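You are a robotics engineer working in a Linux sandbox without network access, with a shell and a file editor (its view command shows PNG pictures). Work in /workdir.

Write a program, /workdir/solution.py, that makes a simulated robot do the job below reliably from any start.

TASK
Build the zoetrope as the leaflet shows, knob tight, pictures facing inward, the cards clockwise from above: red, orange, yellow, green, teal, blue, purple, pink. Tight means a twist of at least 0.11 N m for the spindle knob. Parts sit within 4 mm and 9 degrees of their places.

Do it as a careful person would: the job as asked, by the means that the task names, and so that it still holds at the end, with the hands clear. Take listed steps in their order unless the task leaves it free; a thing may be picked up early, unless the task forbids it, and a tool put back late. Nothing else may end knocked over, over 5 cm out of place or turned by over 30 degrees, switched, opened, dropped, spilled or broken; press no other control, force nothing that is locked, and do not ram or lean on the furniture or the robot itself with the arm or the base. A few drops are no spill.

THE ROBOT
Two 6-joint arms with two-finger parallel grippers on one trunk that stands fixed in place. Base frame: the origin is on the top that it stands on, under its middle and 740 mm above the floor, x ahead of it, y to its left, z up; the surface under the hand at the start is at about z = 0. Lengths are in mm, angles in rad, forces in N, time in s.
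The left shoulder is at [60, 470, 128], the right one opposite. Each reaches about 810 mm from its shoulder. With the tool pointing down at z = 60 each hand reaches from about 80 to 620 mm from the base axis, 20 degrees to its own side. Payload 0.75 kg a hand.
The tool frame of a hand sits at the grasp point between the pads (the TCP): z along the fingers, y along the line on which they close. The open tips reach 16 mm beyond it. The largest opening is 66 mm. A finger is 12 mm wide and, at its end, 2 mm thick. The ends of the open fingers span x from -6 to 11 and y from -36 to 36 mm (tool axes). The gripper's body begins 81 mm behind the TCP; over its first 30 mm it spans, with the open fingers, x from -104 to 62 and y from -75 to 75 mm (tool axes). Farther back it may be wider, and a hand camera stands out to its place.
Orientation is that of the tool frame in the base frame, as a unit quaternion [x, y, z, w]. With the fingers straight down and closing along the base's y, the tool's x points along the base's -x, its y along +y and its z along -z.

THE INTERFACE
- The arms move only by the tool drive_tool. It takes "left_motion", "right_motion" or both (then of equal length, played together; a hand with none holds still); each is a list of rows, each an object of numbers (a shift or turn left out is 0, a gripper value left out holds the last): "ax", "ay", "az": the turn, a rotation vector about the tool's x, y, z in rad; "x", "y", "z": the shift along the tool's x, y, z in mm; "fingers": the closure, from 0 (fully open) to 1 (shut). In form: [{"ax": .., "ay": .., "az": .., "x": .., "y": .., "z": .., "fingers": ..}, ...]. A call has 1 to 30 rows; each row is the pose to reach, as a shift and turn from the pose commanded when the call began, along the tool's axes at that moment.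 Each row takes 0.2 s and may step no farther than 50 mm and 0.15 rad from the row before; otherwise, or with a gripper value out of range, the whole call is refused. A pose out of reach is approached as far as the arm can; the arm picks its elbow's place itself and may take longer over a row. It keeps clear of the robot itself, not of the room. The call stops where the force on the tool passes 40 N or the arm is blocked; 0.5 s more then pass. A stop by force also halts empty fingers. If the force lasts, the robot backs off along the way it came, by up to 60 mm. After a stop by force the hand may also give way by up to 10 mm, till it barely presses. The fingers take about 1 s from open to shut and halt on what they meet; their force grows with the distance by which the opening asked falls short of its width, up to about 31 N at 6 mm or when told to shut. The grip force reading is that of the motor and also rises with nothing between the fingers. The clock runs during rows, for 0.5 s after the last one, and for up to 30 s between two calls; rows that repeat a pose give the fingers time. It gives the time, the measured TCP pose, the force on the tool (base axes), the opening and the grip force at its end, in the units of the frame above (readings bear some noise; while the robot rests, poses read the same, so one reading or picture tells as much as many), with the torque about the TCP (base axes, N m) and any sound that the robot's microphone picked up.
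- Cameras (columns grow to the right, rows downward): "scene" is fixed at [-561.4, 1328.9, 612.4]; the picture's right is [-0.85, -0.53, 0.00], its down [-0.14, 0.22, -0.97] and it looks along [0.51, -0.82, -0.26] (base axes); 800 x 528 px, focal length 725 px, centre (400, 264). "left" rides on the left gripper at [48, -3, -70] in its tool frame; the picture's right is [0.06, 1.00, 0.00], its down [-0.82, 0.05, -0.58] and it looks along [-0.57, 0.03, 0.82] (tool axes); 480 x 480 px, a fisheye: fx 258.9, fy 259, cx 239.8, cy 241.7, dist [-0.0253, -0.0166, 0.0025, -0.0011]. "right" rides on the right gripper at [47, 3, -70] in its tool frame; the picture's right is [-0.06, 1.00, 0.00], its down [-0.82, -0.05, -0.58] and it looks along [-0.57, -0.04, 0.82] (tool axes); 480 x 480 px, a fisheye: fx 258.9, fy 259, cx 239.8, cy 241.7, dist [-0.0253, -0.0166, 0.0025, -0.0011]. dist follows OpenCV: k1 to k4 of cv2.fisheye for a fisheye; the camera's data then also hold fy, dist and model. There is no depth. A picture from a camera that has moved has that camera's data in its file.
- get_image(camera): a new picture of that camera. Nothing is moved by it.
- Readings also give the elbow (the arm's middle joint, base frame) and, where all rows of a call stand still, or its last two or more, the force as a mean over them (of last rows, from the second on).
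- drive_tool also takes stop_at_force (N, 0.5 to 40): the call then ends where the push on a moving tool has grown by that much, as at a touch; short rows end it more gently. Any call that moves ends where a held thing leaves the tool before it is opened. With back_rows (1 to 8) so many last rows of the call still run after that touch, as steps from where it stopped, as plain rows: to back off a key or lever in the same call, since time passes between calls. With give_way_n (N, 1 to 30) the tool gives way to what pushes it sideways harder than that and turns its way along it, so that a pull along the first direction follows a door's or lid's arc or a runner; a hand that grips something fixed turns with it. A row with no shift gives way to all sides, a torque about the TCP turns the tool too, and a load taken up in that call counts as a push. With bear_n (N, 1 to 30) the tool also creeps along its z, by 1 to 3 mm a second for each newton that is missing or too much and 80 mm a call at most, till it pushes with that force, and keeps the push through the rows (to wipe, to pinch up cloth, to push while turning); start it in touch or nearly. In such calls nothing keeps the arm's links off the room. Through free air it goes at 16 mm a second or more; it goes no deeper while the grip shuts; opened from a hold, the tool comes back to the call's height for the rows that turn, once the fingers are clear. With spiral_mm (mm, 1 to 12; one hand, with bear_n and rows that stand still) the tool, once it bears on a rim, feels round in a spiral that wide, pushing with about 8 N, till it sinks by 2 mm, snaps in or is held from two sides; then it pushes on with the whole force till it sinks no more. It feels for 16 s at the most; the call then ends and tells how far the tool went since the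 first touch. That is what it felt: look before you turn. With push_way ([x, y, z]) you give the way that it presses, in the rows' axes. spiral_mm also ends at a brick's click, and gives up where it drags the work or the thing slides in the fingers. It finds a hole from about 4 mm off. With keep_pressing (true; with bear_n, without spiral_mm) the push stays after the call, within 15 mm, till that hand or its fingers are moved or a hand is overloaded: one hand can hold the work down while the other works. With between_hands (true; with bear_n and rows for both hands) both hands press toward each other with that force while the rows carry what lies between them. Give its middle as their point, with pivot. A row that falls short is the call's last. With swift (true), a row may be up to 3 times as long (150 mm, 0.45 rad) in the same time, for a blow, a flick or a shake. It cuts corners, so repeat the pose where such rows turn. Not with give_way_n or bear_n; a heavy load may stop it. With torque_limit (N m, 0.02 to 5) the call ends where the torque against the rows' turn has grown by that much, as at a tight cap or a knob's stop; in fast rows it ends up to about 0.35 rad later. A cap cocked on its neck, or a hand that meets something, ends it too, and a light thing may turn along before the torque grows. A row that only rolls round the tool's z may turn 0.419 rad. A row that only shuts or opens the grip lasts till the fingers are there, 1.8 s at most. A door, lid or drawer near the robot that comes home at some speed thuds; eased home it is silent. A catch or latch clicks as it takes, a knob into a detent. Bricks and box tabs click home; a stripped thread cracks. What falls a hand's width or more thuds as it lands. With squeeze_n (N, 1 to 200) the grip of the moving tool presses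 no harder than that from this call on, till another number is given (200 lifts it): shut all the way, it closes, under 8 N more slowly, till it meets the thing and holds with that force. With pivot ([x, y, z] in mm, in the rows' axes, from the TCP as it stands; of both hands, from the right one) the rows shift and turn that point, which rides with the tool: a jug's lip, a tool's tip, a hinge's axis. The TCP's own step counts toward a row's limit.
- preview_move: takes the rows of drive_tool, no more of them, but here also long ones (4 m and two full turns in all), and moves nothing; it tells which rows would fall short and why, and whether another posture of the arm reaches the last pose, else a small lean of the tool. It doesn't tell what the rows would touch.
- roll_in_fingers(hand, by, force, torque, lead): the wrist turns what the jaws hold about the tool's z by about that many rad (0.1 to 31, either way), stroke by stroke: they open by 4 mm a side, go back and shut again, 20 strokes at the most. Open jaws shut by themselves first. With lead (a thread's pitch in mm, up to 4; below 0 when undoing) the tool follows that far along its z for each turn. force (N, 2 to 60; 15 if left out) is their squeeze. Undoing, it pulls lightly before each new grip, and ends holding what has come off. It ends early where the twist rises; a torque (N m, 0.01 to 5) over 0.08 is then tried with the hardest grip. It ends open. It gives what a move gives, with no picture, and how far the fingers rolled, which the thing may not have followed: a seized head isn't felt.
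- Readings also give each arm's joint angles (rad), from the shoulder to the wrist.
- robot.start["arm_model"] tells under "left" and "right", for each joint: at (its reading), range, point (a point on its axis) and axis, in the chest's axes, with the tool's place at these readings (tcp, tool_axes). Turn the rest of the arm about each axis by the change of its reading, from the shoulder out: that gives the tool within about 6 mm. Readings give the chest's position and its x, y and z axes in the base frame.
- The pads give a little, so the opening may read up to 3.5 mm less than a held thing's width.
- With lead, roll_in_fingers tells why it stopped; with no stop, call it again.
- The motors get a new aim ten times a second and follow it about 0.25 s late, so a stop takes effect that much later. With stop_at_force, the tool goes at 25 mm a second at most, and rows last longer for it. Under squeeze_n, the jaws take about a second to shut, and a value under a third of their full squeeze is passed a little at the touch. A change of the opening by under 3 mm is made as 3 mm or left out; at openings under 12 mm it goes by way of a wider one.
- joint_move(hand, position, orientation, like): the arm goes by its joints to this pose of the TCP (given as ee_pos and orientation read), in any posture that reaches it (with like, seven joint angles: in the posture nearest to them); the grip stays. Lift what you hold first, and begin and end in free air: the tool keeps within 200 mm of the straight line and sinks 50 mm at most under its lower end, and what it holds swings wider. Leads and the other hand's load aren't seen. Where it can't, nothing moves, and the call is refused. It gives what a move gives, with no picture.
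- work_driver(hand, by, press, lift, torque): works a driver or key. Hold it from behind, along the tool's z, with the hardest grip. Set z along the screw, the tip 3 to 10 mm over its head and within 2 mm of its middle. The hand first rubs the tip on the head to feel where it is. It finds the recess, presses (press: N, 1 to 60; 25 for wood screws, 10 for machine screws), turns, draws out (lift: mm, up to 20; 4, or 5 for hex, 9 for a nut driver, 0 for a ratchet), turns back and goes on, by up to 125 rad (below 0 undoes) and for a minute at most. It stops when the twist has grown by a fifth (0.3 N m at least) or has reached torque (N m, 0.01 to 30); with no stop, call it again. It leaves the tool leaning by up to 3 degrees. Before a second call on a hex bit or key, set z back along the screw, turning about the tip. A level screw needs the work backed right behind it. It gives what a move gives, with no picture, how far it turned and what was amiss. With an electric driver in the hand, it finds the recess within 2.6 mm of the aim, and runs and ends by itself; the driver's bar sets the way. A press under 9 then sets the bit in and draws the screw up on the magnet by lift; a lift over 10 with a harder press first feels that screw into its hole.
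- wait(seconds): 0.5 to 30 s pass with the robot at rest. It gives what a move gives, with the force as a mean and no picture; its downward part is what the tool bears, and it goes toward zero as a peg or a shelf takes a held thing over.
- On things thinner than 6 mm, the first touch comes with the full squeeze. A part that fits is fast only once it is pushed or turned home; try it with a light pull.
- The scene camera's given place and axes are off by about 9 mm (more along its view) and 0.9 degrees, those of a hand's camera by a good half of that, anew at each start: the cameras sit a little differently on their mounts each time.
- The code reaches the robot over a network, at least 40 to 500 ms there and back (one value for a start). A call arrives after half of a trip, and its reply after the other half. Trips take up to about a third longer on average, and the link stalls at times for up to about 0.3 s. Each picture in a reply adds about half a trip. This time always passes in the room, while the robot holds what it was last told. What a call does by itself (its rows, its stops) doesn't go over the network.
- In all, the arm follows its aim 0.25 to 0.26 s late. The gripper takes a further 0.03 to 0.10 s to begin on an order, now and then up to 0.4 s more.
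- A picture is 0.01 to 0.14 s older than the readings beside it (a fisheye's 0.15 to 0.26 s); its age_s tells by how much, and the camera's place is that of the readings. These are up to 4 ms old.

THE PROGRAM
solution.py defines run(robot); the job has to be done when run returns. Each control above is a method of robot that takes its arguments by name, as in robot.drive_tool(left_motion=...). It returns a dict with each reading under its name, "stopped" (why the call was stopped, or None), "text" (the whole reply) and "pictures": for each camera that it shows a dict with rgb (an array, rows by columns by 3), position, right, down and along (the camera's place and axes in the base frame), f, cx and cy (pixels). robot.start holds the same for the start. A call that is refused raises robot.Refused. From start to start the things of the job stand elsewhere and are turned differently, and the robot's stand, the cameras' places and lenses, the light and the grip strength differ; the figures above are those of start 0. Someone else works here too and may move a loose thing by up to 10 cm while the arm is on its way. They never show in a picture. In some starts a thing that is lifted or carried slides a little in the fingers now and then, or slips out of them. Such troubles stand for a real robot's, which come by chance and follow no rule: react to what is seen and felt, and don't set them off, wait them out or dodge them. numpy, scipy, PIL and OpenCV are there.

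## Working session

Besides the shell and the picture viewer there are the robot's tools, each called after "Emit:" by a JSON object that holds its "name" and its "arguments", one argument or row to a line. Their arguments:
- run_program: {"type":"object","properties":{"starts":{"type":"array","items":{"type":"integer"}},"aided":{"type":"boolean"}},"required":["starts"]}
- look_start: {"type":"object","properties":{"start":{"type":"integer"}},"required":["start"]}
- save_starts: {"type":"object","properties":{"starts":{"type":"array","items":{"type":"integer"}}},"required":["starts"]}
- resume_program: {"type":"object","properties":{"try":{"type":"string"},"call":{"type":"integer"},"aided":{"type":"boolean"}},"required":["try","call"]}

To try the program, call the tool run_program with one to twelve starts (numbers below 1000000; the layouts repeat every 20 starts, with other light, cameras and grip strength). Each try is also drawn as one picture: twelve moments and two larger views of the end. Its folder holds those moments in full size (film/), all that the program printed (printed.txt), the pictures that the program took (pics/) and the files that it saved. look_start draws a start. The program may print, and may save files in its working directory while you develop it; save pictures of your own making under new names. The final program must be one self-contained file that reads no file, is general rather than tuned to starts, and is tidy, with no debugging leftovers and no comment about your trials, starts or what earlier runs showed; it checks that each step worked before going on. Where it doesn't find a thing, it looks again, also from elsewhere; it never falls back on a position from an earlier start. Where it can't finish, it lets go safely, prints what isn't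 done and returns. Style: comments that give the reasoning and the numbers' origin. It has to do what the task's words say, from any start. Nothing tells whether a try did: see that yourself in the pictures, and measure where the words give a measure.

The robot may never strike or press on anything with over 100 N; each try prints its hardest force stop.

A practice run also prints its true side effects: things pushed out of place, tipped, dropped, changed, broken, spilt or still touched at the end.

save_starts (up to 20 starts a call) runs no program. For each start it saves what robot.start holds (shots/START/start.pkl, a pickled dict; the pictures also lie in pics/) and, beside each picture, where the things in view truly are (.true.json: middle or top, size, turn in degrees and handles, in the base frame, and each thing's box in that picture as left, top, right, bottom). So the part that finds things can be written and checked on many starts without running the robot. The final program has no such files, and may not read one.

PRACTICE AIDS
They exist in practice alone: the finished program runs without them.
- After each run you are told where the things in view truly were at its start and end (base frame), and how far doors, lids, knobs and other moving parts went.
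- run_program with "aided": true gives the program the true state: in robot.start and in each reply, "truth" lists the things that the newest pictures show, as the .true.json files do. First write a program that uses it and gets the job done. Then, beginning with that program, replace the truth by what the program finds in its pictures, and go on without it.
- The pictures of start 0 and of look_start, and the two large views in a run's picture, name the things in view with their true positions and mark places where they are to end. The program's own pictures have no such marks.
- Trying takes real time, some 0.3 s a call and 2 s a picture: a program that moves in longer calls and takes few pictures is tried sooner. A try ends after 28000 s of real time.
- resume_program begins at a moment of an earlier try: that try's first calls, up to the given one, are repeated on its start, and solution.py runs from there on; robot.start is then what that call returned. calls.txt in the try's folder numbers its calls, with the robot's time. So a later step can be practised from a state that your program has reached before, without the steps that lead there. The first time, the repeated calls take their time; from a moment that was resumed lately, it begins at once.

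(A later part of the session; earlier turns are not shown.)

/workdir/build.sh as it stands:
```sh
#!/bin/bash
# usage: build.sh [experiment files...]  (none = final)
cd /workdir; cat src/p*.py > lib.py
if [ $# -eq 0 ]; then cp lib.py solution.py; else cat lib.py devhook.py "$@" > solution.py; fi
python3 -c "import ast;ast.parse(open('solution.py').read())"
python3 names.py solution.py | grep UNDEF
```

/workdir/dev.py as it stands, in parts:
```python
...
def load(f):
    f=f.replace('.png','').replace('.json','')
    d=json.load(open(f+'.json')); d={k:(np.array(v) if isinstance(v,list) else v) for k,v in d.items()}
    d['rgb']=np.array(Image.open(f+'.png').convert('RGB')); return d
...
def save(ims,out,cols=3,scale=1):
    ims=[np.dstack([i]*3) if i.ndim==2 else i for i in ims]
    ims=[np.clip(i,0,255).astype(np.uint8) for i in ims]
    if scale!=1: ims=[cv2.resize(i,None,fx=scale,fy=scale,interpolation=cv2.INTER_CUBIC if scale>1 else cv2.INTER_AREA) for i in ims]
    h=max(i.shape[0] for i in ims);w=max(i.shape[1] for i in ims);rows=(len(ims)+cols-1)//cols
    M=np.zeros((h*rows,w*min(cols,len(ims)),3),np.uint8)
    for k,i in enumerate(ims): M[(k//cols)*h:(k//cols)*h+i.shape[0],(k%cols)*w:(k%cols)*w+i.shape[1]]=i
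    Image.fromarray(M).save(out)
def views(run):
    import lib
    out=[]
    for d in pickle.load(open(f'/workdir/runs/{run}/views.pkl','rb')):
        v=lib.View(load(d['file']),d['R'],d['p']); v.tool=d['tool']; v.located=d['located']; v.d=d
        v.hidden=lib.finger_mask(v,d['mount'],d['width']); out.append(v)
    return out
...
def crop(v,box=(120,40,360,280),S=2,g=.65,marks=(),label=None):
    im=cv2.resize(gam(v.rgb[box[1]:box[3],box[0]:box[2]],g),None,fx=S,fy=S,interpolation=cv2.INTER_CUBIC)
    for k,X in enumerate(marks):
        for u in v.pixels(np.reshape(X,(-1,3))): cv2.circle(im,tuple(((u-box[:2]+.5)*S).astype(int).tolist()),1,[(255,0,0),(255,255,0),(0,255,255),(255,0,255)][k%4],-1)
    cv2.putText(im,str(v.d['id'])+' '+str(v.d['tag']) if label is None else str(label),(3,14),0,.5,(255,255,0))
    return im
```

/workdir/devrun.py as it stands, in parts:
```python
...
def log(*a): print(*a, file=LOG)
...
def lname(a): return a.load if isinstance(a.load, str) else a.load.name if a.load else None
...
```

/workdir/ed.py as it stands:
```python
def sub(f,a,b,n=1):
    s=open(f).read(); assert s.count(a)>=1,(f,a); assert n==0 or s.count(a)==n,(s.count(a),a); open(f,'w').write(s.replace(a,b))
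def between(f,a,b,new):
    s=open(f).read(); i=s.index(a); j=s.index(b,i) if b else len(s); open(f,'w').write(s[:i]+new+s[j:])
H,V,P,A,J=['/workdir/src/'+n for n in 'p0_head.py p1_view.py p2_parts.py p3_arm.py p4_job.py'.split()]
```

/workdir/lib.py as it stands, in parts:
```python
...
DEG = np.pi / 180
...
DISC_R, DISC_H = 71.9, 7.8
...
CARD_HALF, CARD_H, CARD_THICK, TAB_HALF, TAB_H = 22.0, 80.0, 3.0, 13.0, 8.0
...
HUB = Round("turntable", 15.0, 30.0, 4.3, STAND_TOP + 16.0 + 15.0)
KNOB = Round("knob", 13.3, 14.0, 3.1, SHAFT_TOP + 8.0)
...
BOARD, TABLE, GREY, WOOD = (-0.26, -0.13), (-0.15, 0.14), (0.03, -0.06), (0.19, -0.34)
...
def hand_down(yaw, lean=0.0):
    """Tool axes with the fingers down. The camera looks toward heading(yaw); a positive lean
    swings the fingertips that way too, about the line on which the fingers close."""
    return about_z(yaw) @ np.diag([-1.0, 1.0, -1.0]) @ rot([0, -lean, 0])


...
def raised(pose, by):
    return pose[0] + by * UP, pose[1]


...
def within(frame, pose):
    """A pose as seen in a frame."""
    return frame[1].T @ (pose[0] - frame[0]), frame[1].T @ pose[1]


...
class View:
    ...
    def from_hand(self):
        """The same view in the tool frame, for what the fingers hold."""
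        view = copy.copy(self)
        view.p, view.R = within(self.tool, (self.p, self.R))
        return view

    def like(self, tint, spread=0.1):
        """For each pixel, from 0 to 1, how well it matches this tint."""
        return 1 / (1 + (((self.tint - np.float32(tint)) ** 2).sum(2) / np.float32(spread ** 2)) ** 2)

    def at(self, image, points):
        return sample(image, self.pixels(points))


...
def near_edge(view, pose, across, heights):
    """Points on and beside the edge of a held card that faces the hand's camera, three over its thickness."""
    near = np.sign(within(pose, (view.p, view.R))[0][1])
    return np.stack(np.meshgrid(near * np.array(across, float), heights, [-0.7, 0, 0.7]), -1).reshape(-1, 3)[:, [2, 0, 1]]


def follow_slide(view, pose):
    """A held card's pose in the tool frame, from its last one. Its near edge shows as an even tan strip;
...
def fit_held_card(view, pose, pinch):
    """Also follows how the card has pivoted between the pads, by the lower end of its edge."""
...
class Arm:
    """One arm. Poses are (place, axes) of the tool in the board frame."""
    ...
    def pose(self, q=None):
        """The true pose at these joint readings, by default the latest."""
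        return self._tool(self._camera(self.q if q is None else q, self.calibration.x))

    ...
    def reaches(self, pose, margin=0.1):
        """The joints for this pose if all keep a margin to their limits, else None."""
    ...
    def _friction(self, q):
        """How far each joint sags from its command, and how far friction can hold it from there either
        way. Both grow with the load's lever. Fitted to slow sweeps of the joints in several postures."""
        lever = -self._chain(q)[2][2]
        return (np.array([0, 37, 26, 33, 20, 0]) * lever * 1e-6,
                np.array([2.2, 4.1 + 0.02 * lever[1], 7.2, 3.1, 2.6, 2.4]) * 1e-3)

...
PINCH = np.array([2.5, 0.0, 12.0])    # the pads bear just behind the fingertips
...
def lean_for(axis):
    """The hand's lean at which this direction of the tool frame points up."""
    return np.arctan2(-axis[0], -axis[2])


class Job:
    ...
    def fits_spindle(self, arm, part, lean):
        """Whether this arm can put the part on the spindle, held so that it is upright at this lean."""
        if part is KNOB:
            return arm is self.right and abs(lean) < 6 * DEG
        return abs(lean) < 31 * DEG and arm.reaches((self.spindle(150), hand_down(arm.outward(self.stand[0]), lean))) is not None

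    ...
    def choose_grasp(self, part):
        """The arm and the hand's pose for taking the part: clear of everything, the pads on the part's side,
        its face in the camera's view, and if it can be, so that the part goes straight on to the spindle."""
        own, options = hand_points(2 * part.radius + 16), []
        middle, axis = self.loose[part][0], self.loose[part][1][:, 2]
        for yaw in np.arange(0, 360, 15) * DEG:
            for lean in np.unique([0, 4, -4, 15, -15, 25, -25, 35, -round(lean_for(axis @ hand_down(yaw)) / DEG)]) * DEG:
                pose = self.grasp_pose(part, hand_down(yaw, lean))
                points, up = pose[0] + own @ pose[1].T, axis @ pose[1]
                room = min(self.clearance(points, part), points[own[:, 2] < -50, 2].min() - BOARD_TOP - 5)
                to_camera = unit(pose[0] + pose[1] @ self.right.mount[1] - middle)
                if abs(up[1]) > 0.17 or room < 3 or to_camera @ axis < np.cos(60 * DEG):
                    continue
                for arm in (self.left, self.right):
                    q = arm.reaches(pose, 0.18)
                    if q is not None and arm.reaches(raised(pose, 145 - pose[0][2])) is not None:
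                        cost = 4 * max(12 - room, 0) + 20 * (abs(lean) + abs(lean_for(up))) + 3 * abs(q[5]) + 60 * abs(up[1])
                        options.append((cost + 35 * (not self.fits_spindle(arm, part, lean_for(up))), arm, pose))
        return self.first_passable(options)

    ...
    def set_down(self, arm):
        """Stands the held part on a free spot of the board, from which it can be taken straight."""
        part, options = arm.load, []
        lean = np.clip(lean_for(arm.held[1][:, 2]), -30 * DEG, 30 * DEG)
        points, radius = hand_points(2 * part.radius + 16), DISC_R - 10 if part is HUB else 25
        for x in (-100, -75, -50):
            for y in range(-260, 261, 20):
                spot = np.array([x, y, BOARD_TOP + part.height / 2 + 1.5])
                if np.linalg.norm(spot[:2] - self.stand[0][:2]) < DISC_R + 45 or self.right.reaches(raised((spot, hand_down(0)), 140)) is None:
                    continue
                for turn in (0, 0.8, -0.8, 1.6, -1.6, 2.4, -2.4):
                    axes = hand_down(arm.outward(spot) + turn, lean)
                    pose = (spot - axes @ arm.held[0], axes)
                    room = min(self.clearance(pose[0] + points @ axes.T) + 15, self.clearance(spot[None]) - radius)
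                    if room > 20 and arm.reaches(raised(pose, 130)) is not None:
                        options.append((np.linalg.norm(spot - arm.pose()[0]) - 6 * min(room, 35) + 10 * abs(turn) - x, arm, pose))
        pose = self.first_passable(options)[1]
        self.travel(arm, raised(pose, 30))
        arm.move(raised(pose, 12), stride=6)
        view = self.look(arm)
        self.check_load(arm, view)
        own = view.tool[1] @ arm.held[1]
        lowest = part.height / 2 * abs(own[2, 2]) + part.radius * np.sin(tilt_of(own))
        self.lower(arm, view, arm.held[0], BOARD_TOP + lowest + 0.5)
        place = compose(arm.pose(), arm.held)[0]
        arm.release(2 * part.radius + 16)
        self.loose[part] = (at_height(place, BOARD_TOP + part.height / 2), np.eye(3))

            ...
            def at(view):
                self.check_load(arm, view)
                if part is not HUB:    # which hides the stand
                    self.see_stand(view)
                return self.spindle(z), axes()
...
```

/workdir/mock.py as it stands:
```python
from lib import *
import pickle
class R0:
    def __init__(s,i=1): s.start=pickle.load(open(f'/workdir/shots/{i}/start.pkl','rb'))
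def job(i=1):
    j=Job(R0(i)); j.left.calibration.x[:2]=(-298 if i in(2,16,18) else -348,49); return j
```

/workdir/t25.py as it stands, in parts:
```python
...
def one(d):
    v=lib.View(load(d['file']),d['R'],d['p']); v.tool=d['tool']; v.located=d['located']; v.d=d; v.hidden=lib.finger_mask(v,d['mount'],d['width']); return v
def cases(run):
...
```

```bash
cd /workdir && cat t23.py; awk '/CHECKPOINT green/,/CHECKPOINT teal/' runs/028_start14/log.txt | awk '/insert_card left/,0' | cut -c1-170 | grep -v "see_stand" | head -32; cat > t36.py <<'EOF'
from t25 import *
ims=[]
for a in sys.argv[1:]:
    run,ids=a.split(':'); D=pickle.load(open(f'runs/{run}/views.pkl','rb'))
    for i in ids.split(','): ims.append(crop(one(D[int(i)]),(190,60,290,330),3))
save(ims,'v/a.png',6)
EOF
python3 t36.py 028_start14:122,123,124,171 028_start13:124 028_start19:137
```

```text
import sys,re
for r in sys.argv[1:]:
    L=open(f'runs/{r}/log.txt').read().split('CHECKPOINT ')
    for b in L:
        if 'insert_card' not in b: continue
        name=b.split()[0]; ins=b[b.index('insert_card'):]; out=[]; last=''
        for l in ins.split('\n'):
            l=re.sub(r' +',' ',l).replace('[ ','[').replace(' ]',']')
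            if 'look' in l: last=l; v=re.search(r'v\d+',l).group(); t=re.search(r' t(\d+)',l)
            if 'held card' in l: out.append('%s %s t%s'%(v,l[l.index('foot')+5:],t and t.group(1)))
            if 'line_up ->' in l: out.append('|'+v)
        print(r[-2:],name,'; '.join(out),'END',last[last.index('T:'):] if 'T:' in last else '')
  insert_card left  8.000 [call 479 t 764]
    move left ([ 65.3  54.7 150.4] R[ 16.4 -17.3 -46.6])  err [-0.8 -0.1  1.7]
    look left -> v122  [ 63.7  54.3 150.6][ 16.5 -17.1 -46.7]  w2.0 T:[ 65.  52. 118.] y-47 t1
    held card [-4.6  0.  -6.7] foot [26.6  0.  66.9]
    move left ([ 53.8  43.3 134.6] R[ 15.4 -16.3 -46.6]) 5 err [-2.4 -0.1  0.3]
    line_up left   (1.100 0.450 5) [call 483 t 772]
      look left -> v123  [ 49.9  41.9 134.4][ 15.6 -16.5 -47.1]  w2.0 T:[ 51.  41. 102.] y-47 t1
      move left ([ 53.9  43.3 124.5] R[ 15.3 -16.3 -46.7]) 3 err [-2.9 -0.2 -0.4]
      look left -> v124  [ 49.7  43.3 121.1][ 15.1 -16.3 -47. ]  w2.0 T:[50. 42. 89.] y-47 t1
      SLID [ 5.2  0.  12.2]
      move left ([ 55.8  43.2 147.8] R[ 15.3 -16.3 -46.7]) 6 err [-3.2 -1.6 -0.5]
      move left ([ 55.8  43.2 139.8] R[ 15.3 -16.3 -46.7]) 3 err [-2.4  0.2 -3.1]
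      look left -> v125  [ 53.3  43.8 135.2][ 15.4 -16.1 -46.7]  w2.0 T:[ 54.  43. 103.] y-47 t1
    line_up -> v125 
      move left ([ 53.3  43.6 124.6] R[ 15.4 -16.1 -46.7]) 3.0 err [0.3 0.8 0.6]
    lower left v125 [31.8  0.  79.1] 39.071 -> None 
    look left -> v126  [ 52.8  44.1 123.4][ 15.4 -15.9 -46.7]  w2.0 T:[54. 43. 91.] y-47 t2
    grip 16 -> 16.000 
    move left ([ 53.   44.6 158.1] R[ 15.4 -15.8 -46.7]) 8 err [-1.6 -0.3 -0.8]
  see_ring -0.873 [call 497 t 788]
    move left ([-70. 370. 215.] R[  0.   0. -20.])  err [-2.6 -1.1  0.5]
    move right ([ 28.2 -27.1 193.3] R[ -7.7   9.1 -50. ])  err [-0.4  0.7 -1. ]
    look right -> v127  [ 28.1 -26.4 192.6][ -7.7   9.2 -49.8]  w66.0 
  see_ring -> v127 
CHECKPOINT teal call 501 t 797.0
```

View /workdir/v/a.png

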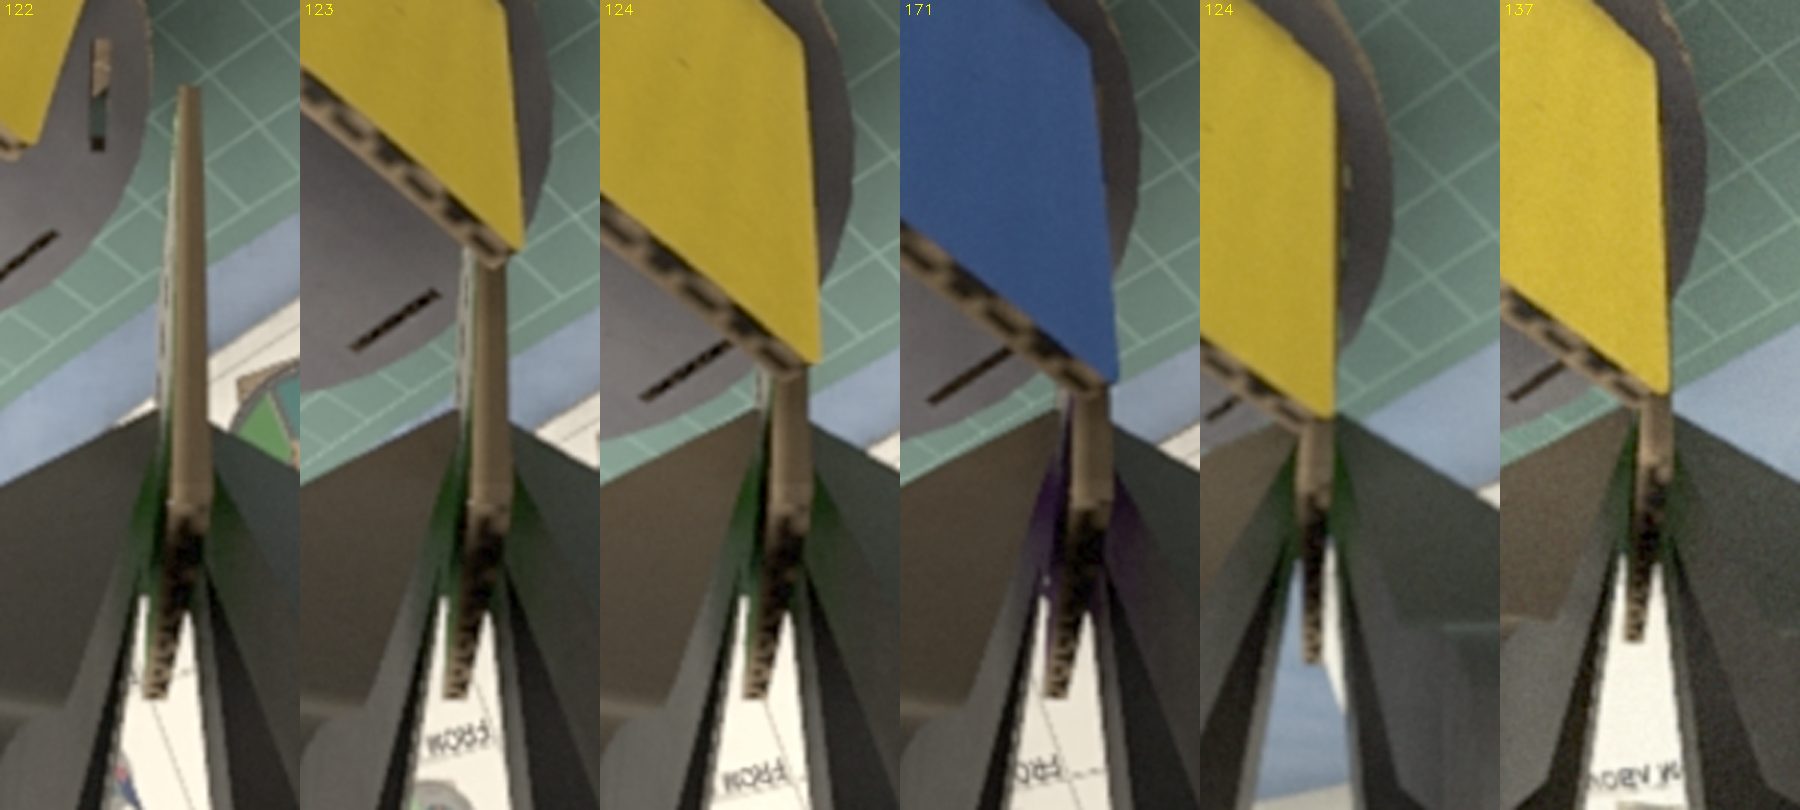

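```bash
cd /workdir && python3 sm.py 021 | cut -c1-250; python3 sm.py 022 | cut -c1-250; for r in 9 12; do awk '/CHECKPOINT (red|blue)/,/CHECKPOINT (orange|purple)/' runs/028_start$r/log.txt | awk '/CHECKPOINT/{n=$2} {if((n=="red" && R==9)||(n=="blue" && R==12)) print}' R=$r | awk '/insert_card (left|right)/,0' | cut -c1-150 | head -48; done
```

```text
021_start3  656 883.5 176 | unloc 0 | ring no 0 | tw .03 .13 .17 .17 .19 .19 | knob | cards 0/0 0/0 0/0 -1/0 -0/0 0/0 -2/1
     ['the left arm does not reach [ 55.  42. 146.]'] []
021_start5  734 1258.8 194 | unloc 2 | ring no 0 | tw .01 .07 .14 .15 .16 .16 .17 .19 .18 | knob | cards 0/0 0/0 0/0 0/0 0/0 0/0 3/5 -2/3
022_start0  106 150.8 30 | unloc 0 | ring no 0 | tw  | knob 97 | cards 
     ['no way of the hands leads there', 'no way of the hands leads there', 'no way of the hands leads there', 'no way of the hands leads there'] []
022_start1  1001 1206.8 266 | unloc 1 | ring no 0 | tw .00 .10 .14 .13 .15 .16 .19 .19 | knob -150 -149 | cards 0/0 0/0 0/0 0/0 0/0 0/0 -1/0 -0/0
     ['the right arm does not reach [ 13.   4. 112.]', 'the red card has missed its slot', 'the left hand does not come to rest where it should', 'the green card has missed its slot', 'the left hand does not come to rest where it should', 'the blue c
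022_start2  869 1322.7 233 | unloc 1 | ring no 0 | tw .00 .10 .12 .14 .14 .16 .17 .19 .18 | knob -117 -116 | cards -1/0 0/0 0/0 -3/5 0/0 0/0 0/0 -0/0
     ['the red card has missed its slot', 'the red card has missed its slot', 'the orange card has missed its slot', 'the green card has missed its slot', 'the green card has missed its slot', 'the green card has missed its slot'] []
022_start4  1064 1407.6 277 | unloc 5 | ring no 0 | tw .02 .13 .15 .17 .16 .18 .15 .20 .20 | knob 108 109 | cards 0/0 0/0 0/0 -3/4 0/0 -0/0 -1/0 -0/0
     ['the left hand does not come to rest where it should', 'the left hand does not come to rest where it should', 'the yellow card has missed its slot', 'the teal card has missed its slot'] []
022_start6  459 455.1 93 | unloc 0 | ring no 0 | tw  | knob 74 | cards 
     ['the knob is nowhere to be seen', 'the knob is nowhere to be seen', 'the knob is nowhere to be seen', 'the knob is nowhere to be seen'] []
022_start7  756 1251.5 195 | unloc 0 | ring no 0 | tw .01 .14 .18 .18 | knob 19 20 | cards 0/0 -3/5 -3/5 -3/5 0/0 -0/0 0/0 -0/0
     ['the blue card has missed its slot', 'the blue card has missed its slot', 'the pink card has missed its slot'] []
022_start8  812 1129.9 216 | unloc 0 | ring no 0 | tw .01 .11 .12 .15 .17 .19 .17 .18 .19 | knob -147 -147 | cards 0/0 -0/0 0/0 0/0 0/0 1/0 0/0 0/0
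     ['the teal card has missed its slot', 'the blue card has missed its slot', 'the pink card has missed its slot'] []
022_start12  422 579.3 111 | unloc 0 | ring no 0 | tw  | knob 98 | cards 
     ['the knob could not be picked up', 'the knob could not be picked up', 'the knob could not be picked up', 'the knob could not be picked up'] []
  insert_card left  8.000 [call 353 t 492]
    move left ([ 64.3  55.  152. ] R[ 17.  -17.3 -45.4])  err [-0.1 -3.4  1.2]
    look left -> v84  [ 63.9  51.5 154. ][ 17.1 -17.1 -45.3]  w1.9 T:[ 64.  51. 117.] y-45 t1
    SLID [1.8 0.  3.9]
    see_stand v84 -> None [9.9, -0.32] [ 0.   0.1 43.8] 55.9 T:[10.  0. 56.] y-46 t0
    held card [-2.1  0.  -2.1] foot [31.2  0.  70.6]
    move left ([ 53.9  43.4 139.8] R[ 16.6 -17.3 -46.2]) 5 err [ 0.9 -1.5  0.3]
    line_up left   (1.100 0.450 5) [call 357 t 499]
      look left -> v85  [ 54.5  42.2 139.1][ 16.4 -17.2 -46. ]  w1.9 T:[ 55.  42. 102.] y-46 t0
      see_stand v85 -> None [9.92, -0.35] [ 0.1  0.1 43.8] 55.9 T:[10.  0. 56.] y-46 t0
      move left ([ 54.   43.3 129.6] R[ 16.6 -17.3 -46.2]) 3 err [ 0.7 -0.4  2.8]
      look left -> v86  [ 54.4  42.3 133.8][ 16.9 -17.1 -45.9]  w1.9 T:[55. 42. 97.] y-46 t0
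      see_stand v86 -> None [9.9, -0.33] [ 0.   0.1 43.8] 55.9 T:[10.  0. 56.] y-46 t0
    line_up -> v86 
      move left ([ 54.5  42.5 116.1] R[ 16.8 -17.1 -45.8]) 3.0 err [ 2.1 -1.6  5.3]
    lower left v86 [31.2  0.  70.6] 39.113 -> None 
    look left -> v87  [ 55.5  40.1 122.2][ 17.2 -17.4 -46.4]  w1.9 T:[56. 40. 85.] y-47 t1
    see_stand v87 -> None [9.77, -0.52] [ 1.2  0.7 42.2] 56.4 T:[10.  0. 56.] y-48 t2
  insert_card TROUBLE the red card has missed its slot
add_card TROUBLE the red card has missed its slot
recover  [call 365 t 506]
  move left ([ 55.9  40.3 152.5] R[ 17.2 -17.5 -46.4]) 6 err [-0.2 -1.5 -0.8]
add_card red [call 366 t 509]
  insert_card left  8.000 [call 366 t 509]
    move left ([ 66.9  52.7 156.3] R[ 16.1 -17.7 -47.8])  err [ 3.2 -1.9  2.2]
    look left -> v88  [ 70.5  49.8 161.7][ 16.3 -17.8 -47.6]  w1.9 T:[ 71.  49. 125.] y-47 t0
    see_stand v88 -> None [9.82, -0.61] [-0.  -0.1 42.2] 56.0 T:[10. -1. 56.] y-48 t0
    held card [-2.2  0.  -2.2] foot [31.2  0.  70.5]
    move left ([ 55.1  41.9 140. ] R[ 16.1 -17.7 -47.8]) 5 err [ 1.  -1.1  1.1]
    line_up left   (1.100 0.450 5) [call 370 t 514]
      look left -> v89  [ 56.   40.2 142.6][ 16.2 -17.7 -47.7]  w1.9 T:[ 56.  40. 106.] y-48 t0
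      see_stand v89 -> None [9.8, -0.67] [ 0.  -0.1 42.1] 56.0 T:[10. -1. 56.] y-48 t0
      move left ([ 55.1  41.8 130. ] R[ 16.  -17.7 -47.9]) 3 err [ 0.4 -1.3  3.1]
      look left -> v90  [ 55.5  39.8 133. ][ 16.4 -18.  -47.5]  w1.9 T:[56. 39. 96.] y-47 t1
      see_stand v90 -> None [9.8, -0.67] [-0.  -0.1 42.2] 56.0 T:[10. -1. 56.] y-48 t0
      look left -> v91  [ 54.7  40.4 133.1][ 16.4 -17.7 -47.6]  w1.9 T:[55. 40. 96.] y-47 t1
      see_stand v91 -> None [9.8, -0.69] [ 0.  -0.1 42.1] 56.0 T:[10. -1. 56.] y-48 t0
      look left -> v92  [ 54.8  41.1 134.6][ 16.5 -17.3 -47.8]  w1.9 T:[55. 41. 98.] y-48 t1
      see_stand v92 -> None [9.8, -0.66] [-0.  -0.1 42.2] 56.0 T:[10. -1. 56.] y-48 t0
    line_up -> v92 
      move left ([ 54.2  40.9 116.8] R[ 16.4 -17.3 -47.8]) 3.0 err [ 1.2 -1.3  1.5]
    lower left v92 [31.3  0.  70.7] 39.421 -> None 
    look left -> v93  [ 55.6  39.6 119.8][ 16.7 -17.2 -47.7]  w1.9 T:[56. 39. 83.] y-48 t1
    see_stand v93 -> None [10.02, -0.84] [-0.5 -0.2 41.1] 55.9 T:[10. -1. 56.] y-49 t1
    grip 16 -> 15.900 
    move left ([ 55.5  39.  153.8] R[ 16.6 -17.4 -47.9]) 8 err [ 0.3 -0.9  0.6]
  see_ring -0.873 [call 386 t 531]
    move left ([-70. 370. 215.] R[  0.   0. -20.])  err [ 0.1 -2.3  0.5]
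  insert_card right  8.000 [call 679 t 1085]
    move right ([ 64.  -57.  151.6] R[16.9 17.3 45.6])  err [-0.5  0.5  1.1]
    look right -> v164  [ 63.3 -57.4 150.5][17.  16.7 45.8]  w1.7 T:[ 65. -56. 117.] y-134 t1
    see_stand v164 -> None [10.29, -0.12] [  -0.     0.4 -179.4] 56.1 T:[10.  0. 56.] y-44 t0
    held card [-5.2  0.  -3.8] foot [28.  0. 69.]
    move right ([ 52.4 -45.8 137.6] R[16.7 17.  45.6]) 5 err [1.4 0.3 2.2]
    line_up right   (1.100 0.450 5) [call 683 t 1093]
      look right -> v165  [ 53.8 -45.1 140.6][17.  16.8 45.4]  w1.7 T:[ 55. -44. 107.] y-135 t1
      see_stand v165 -> None [10.32, 0.07] [  -0.1    0.6 -179.5] 56.1 T:[10.  0. 56.] y-44 t0
      move right ([ 52.4 -45.7 127.8] R[16.7 17.  45.5]) 3 err [ 0.5  0.7 -0.2]
      look right -> v166  [ 53.3 -44.3 128.9][16.8 16.9 45.4]  w1.7 T:[ 55. -43.  96.] y-135 t1
      see_stand v166 -> None [10.32, 0.2] [  -0.     0.4 -179.3] 56.0 T:[10.  0. 56.] y-44 t0
      look right -> v167  [ 54.3 -43.6 130.4][17.  17.1 45.5]  w1.7 T:[ 56. -42.  97.] y-135 t0
      see_stand v167 -> None [10.23, 0.17] [   0.1    0.4 -179.3] 56.1 T:[10.  0. 56.] y-44 t0
      look right -> v168  [ 54.1 -43.8 131.7][16.9 17.  45.5]  w1.7 T:[ 56. -42.  98.] y-135 t1
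      see_stand v168 -> None [10.13, 0.09] [   0.1    0.3 -179.2] 56.1 T:[10.  0. 56.] y-44 t0
      look right -> v169  [ 52.8 -46.  130.9][16.4 16.4 45.5]  w1.7 T:[ 54. -45.  97.] y-135 t1
      see_stand v169 -> None [10.33, 0.11] [  -0.1    0.3 -179.4] 56.1 T:[10.  0. 56.] y-44 t0
      look right -> v170  [ 53.7 -44.9 131.8][16.7 16.7 45.5]  w1.7 T:[ 55. -44.  98.] y-135 t1
      see_stand v170 -> None [10.31, 0.05] [  -0.2    0.3 -179.4] 56.1 T:[10.  0. 56.] y-44 t0
      look right -> v171  [ 53.4 -45.2 132. ][16.6 16.5 45.5]  w1.7 T:[ 55. -44.  99.] y-135 t1
      see_stand v171 -> None [10.37, 0.12] [  -0.2    0.4 -179.5] 56.1 T:[10.  0. 56.] y-44 t0
    line_up -> v171 
      move right ([ 53.6 -45.4 113.9] R[16.6 16.6 45.5]) 3.0 err [2.2 2.  5.3]
    lower right v171 [28.   0.  68.9] 39.779 -> None 
    look right -> v172  [ 56.4 -43.5 120.2][17.1 17.4 45.9]  w1.7 T:[ 58. -42.  87.] y-134 t0
    see_stand v172 -> None [10.32, 0.38] [   0.3    0.3 -177.3] 56.1 T:[10.  0. 56.] y-42 t2
  insert_card TROUBLE the blue card has missed its slot
add_card TROUBLE the blue card has missed its slot
recover  [call 706 t 1116]
  move right ([ 56.2 -43.3 149.7] R[17.2 17.4 45.9]) 6 err [ 2.3  0.5 -0.1]
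add_card blue [call 707 t 1118]
  insert_card right  8.000 [call 707 t 1118]
    move right ([ 65.8 -54.6 153.5] R[16.  17.6 47.7])  err [ 1.1 -1.7 -1.3]
    look right -> v173  [ 66.5 -55.8 152.4][16.  17.8 47.6]  w1.7 T:[ 68. -54. 119.] y-133 t1
    see_stand v173 -> None [10.15, 0.49] [   0.3   -0.  -176.6] 56.0 T:[10.  0. 56.] y-41 t0
    held card [-5.2  0.  -3.8] foot [28.  0. 69.]
    move right ([ 54.4 -43.1 136.9] R[15.8 17.8 48.4]) 5 err [ 2.3 -1.3  0.4]
    line_up right   (1.100 0.450 5) [call 711 t 1125]
      look right -> v174  [ 56.3 -44.7 136.7][16.  17.6 48.5]  w1.7 T:[ 58. -44. 103.] y-132 t1
      see_stand v174 -> None [10.19, 0.62] [   0.2   -0.3 -176.6] 55.9 T:[10.  0. 56.] y-41 t0
      move right ([ 54.4 -43.  126.7] R[15.8 17.8 48.4]) 3 err [1.8 0.1 1.2]
      look right -> v175  [ 56.  -44.1 126.5][15.9 17.4 48.4]  w1.7 T:[ 57. -43.  93.] y-132 t1
      see_stand v175 -> None [10.07, 0.67] [   0.3   -0.4 -176.5] 56.0 T:[10.  0. 56.] y-41 t0
      look right -> v176  [ 55.6 -42.2 127.6][15.7 18.  48.5]  w1.7 T:[ 57. -41.  94.] y-132 t1
      see_stand v176 -> None [9.98, 0.77] [   0.4   -0.5 -176.4] 56.0 T:[10.  0. 56.] y-41 t0
    line_up -> v176 
      move right ([ 55.5 -42.1 112.7] R[15.6 18.1 48.5]) 3.0 err [1.9 1.9 5.5]
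```

```bash
cd /workdir; cat > t37.py <<'EOF'
import sys,re,glob,numpy as np
np.set_printoptions(precision=1,suppress=True,linewidth=200)
def vec(s): return np.array([float(x) for x in s.split()])
for d in sorted(glob.glob('runs/02[68]_*')):
    L=open(d+'/log.txt').read(); E={'left':[],'right':[]}; F={'left':[],'right':[]}
    for b in re.findall(r'insert_card (left|right).*?\n(.*?)(?:grip 16|TROUBLE)',L,re.S):
        s=1 if b[0]=='left' else -1; n=np.array([1,s,0])/2**.5; t=np.array([1,-s,0])/2**.5
        for m in re.findall(r'\) 3 err \[([^\]]*)\]',b[1]): e=vec(m); E[b[0]].append([e@n,e@t,e[2]])
        for m in re.findall(r'\) 3.0 err \[([^\]]*)\]',b[1]): e=vec(m); F[b[0]].append([e@n,e@t,e[2]])
    for h in E:
        if E[h]: print(d[5:],h[0],len(E[h]),np.mean(E[h],0),np.std(E[h],0),'lower',' '.join(str(np.array(f)) for f in F[h]))
EOF
python3 t37.py
```

```text
026_start0 l 3 [-0.2 -0.1  1.7] [0.2 0.2 0.5] lower [ 0.2 -0.5  1.5] [-0.2 -0.2  1.4] [ 0.4 -0.5  1. ]
026_start0 r 5 [-0.8  0.1  0.4] [0.3 0.3 0.5] lower [-0.2 -0.1  1.1] [-0.5  0.2  1.3] [0.1 0.5 1.2] [-0.3  0.4  1.2] [0.6 0.  1.2]
026_start10 l 3 [-0.7 -0.7  0.1] [0.5 0.4 0.3] lower [-0.6 -0.1  0.9] [-0.9 -0.8  0.8] [-0.7 -0.7  0.3]
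026_start10 r 5 [-0.3 -0.1  0.2] [0.7 0.2 0.3] lower [0.2 0.4 0.4] [0.  0.7 1.8] [-0.7  0.   0.3] [-0.8 -0.3  0.5] [0.6 0.4 1.2]
026_start6 l 4 [ 0.9 -0.2  0.3] [0.5 0.3 1.1] lower [0.  0.6 0.7] [0.6 1.6 6.4] [-0.4  0.7  3.1] [-0.8 -0.1  3.4]
026_start6 r 5 [-0.5  0.4  0.1] [0.5 0.3 0.4] lower [-0.4  1.   1.2] [1.1 1.3 1.2] [-0.2  0.4  0.9] [-0.3  0.6  0.7] [0.2 0.9 0.8]
028_start12 l 19 [-2.1 -1.4 -2. ] [1.1 0.5 1. ] lower [-1.2  0.1  0.7] [-0.7  0.1 -0.7] [-1.   0.8  7.8] [0.2 0.1 0.4]
028_start12 r 7 [0.3 1.5 0.2] [0.5 0.4 0.8] lower [-0.4  1.1  1.1] [-0.4  0.8  1.9] [-0.5  0.9  1.2] [0.1 3.  5.3] [-0.   2.7  5.5] [-1.1  1.6 -0.1] [-0.2  1.1  1.2]
028_start13 l 3 [-0.8 -0.4  0.2] [0.3 0.6 0.7] lower [-0.1 -0.1  0.4] [-0.8  0.1  1.9] [-1.   0.   1.2]
028_start13 r 5 [ 0.   0.5 -0.9] [0.3 0.5 0.5] lower [0.3 0.6 1.1] [-0.6  0.4  0.3] [-1.   0.3  0.2] [-0.5  1.2  0.2] [-1.2  0.8  0.7]
028_start14 l 6 [-2.  -2.  -1.3] [0.8 0.9 1.7] lower [-0.6 -0.7 -0.6] [ 0.8 -0.4  0.6] [-1.3 -1.5 -0.7]
028_start14 r 5 [ 0.  -0.2 -0. ] [0.4 0.3 0.3] lower [-0.2 -0.1  1. ] [1.1 0.8 2.2] [-0.1  0.6  0.8] [-0.2  0.8  0. ] [-0.5  0.4  1.3]
028_start19 l 3 [-0.9  0.2  0.5] [0.7 0.2 0.7] lower [-0.6  0.8  2.1] [-0.8  0.4  2. ] [-0.4  0.1  0.1]
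028_start19 r 5 [ 0.5 -0.8 -1.1] [0.6 0.7 0.5] lower [-0.4  0.1  0.5] [-0.1  0.4  0.7] [-0.5 -0.2 -0.3] [0.6 0.5 0.6] [-0.2 -0.4  0.6]
028_start9 l 11 [-1.6  1.3  3.4] [0.8 0.6 1.6] lower [0.4 2.6 5.3] [-0.1  1.8  1.5] [-0.6  3.5  6.4] [-0.8  3.7  6.7] [-1.1  1.4  2.6]
028_start9 r 5 [-0.1 -0.  -0. ] [0.9 0.4 0.6] lower [-0.2 -0.1  1.5] [-0.1  0.4  0.1] [-0.4  0.1  0.8] [-0.5  0.1  0.7] [-0.4  0.1  0.9]
```

```bash
cd /workdir && python3 - <<'EOF'
from ed import *
between(P,"def follow_slide(view, pose):","def fit_held_card(",'''def follow_slide(view, pose):
    """A held card's pose in the tool frame, from its last one. Its near edge shows as an even tan strip;
    where that meets the mottled top tells how far the card has slid. A neighbour's top in front of it
    is mottled too, but follows a coloured face."""
    heights = np.arange(-17, 7, 0.2)
    strip = pose[0] + near_edge(view, pose, [CARD_HALF], heights) @ pose[1].T
    darkest = view.at(view.soft[..., 0], strip).reshape(-1, 3).min(1)
    tan = view.at(view.like(WOOD, 0.3), strip).reshape(-1, 3).mean(1)
    for k in range(25, len(heights)):
        before = slice(k - 25, k - 8)    # from 5 to 1.6 mm lower
        if darkest[k] < 0.75 * darkest[k - 15] < darkest[before].min() and tan[before].min() > 0.5:
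            return pose[0] + (heights[k] - 0.3) * pose[1][:, 2], pose[1]
    return pose


''')
EOF
./build.sh; cat > t35.py <<'EOF'
from t25 import *
E=[]; none=0
for run in sys.argv[1:]:
    L=open(f'runs/{run}/log.txt').read()
    for c,D,ids,prior,cen in cases(run):
        o=np.r_[D[0]['truth']['zoetrope kit board']['centre'][:2],0]
        ids=ids+[ids[-1]+1]; cen=[within(D[i]['tool'],(np.array(D[i]['truth'][c+' picture card']['centre'])-o,np.eye(3)))[0] for i in ids]
        v=one(D[ids[0]]).from_hand(); f=fit_held_card(v,prior,PINCH); out=[]
        for i,ce in zip(ids,cen):
            if D[i]['width']>4: continue
            g=follow_slide(one(D[i]).from_hand(),f); none+=g is f; e=(((g[0]-40*g[1][:,2])-ce)@prior[1])[2]; out.append(e); E.append((e,((g[0]-f[0])@prior[1])[2]))
        if np.abs(out).max()>2.2: print(run,c,ids,np.array(out))
E=np.array(E); print(len(E),'none',none,E.mean(0),E.std(0),np.abs(E).max(0))
EOF
python3 t35.py 022_start{1,2,4,7,8} 026_start{0,6,10} 028_start{9,12,13,14,19}
```

```text
022_start1 green [162, 163, 164, 165, 166, 167, 168, 169, 170, 171, 172, 173] [-0.9 -0.4 -1.6 -1.  -2.3 -0.6 -1.2 -1.7 -1.5 -1.4 -1.1 -1.2]
022_start8 green [137, 138, 139, 140, 141, 142, 143, 144, 145, 146, 147, 148] [0.7 1.2 1.2 1.8 1.7 1.6 1.6 1.9 2.1 1.1 1.  2.8]
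028_start19 blue [175, 176, 177, 178, 179] [2.2 1.1 2.4 1.7 1.6]
652 none 1 [0.2 0. ] [0.7 0.6] [2.8 5.7]
```

```bash
cd /workdir && python3 - <<'EOF'
from ed import *
sub(J,"options.append((cost + 35 * (not self.fits_spindle(arm, part, lean_for(up))), arm, pose))",
"""direct = all(self.fits_spindle(arm, part, lean_for(up) + d * DEG) for d in (-3, 3))
                        options.append((cost + 35 * (not direct), arm, pose))""")
sub(J,"""                if np.linalg.norm(spot[:2] - self.stand[0][:2]) < DISC_R + 45 or self.right.reaches(raised((spot, hand_down(0)), 140)) is None:
                    continue
""","""                if np.linalg.norm(spot[:2] - self.stand[0][:2]) < DISC_R + 45 \\
                        or part is KNOB and self.right.reaches(raised((spot, hand_down(0)), 140)) is None:
                    continue
""")
sub(J,"return arm is self.right and abs(lean) < 6 * DEG","return arm is self.right and abs(lean) < 7.5 * DEG")
sub(J,"return abs(lean) < 31 * DEG and","return abs(lean) < 33 * DEG and")
EOF
cat >> devrun.py <<'EOF'
REC = []; TAG = ['']
_send = Arm._send
def _rs(self, commands, opening=None, **k):
    q0, t0, c0 = self.q, self.robot.t, self.command
    r = _send(self, commands, opening, **k)
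    st = traceback.extract_stack(limit=8); REC.append(dict(hand=self.hand, t0=t0, t=self.robot.t, q0=q0, q=self.q, c0=c0, c=np.array(commands), by=[f.name for f in st], stride=TAG[0], path=PATH[0], fr=self._friction(self.q), load=lname(self), stop=r))
    PATH[0] = None
    return r
Arm._send = _rs
PATH = [None]; _fol = Arm._follow
def _rf(self, path, *a, **k): PATH[0] = np.array(path); return _fol(self, path, *a, **k)
Arm._follow = _rf
_mv = Arm.move
def _rm(self, *g, **k):
    TAG[0] = k.get('stride', 28)
    try: return _mv(self, *g, **k)
    finally: TAG[0] = 0
Arm.move = _rm
_run2 = run
def run(robot):
    try: _run2(robot)
    finally: pickle.dump(REC, open('rec.pkl', 'wb'))
EOF
./build.sh devrun.py; python3 - <<'EOF'
from mock import *
for i,st in ((18,(-68,289)),(1,(-84,199))):
  j=job(i); j.stand=(np.array([10.,0,25]),np.eye(3))
  print([ (l,j.fits_spindle(j.left,HUB,l*DEG)) for l in range(-4,20,2)])
EOF
```

```text
[(-4, False), (-2, False), (0, False), (2, False), (4, True), (6, True), (8, True), (10, True), (12, True), (14, True), (16, True), (18, True)]
[(-4, False), (-2, False), (0, False), (2, False), (4, False), (6, False), (8, False), (10, True), (12, True), (14, True), (16, True), (18, True)]
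```

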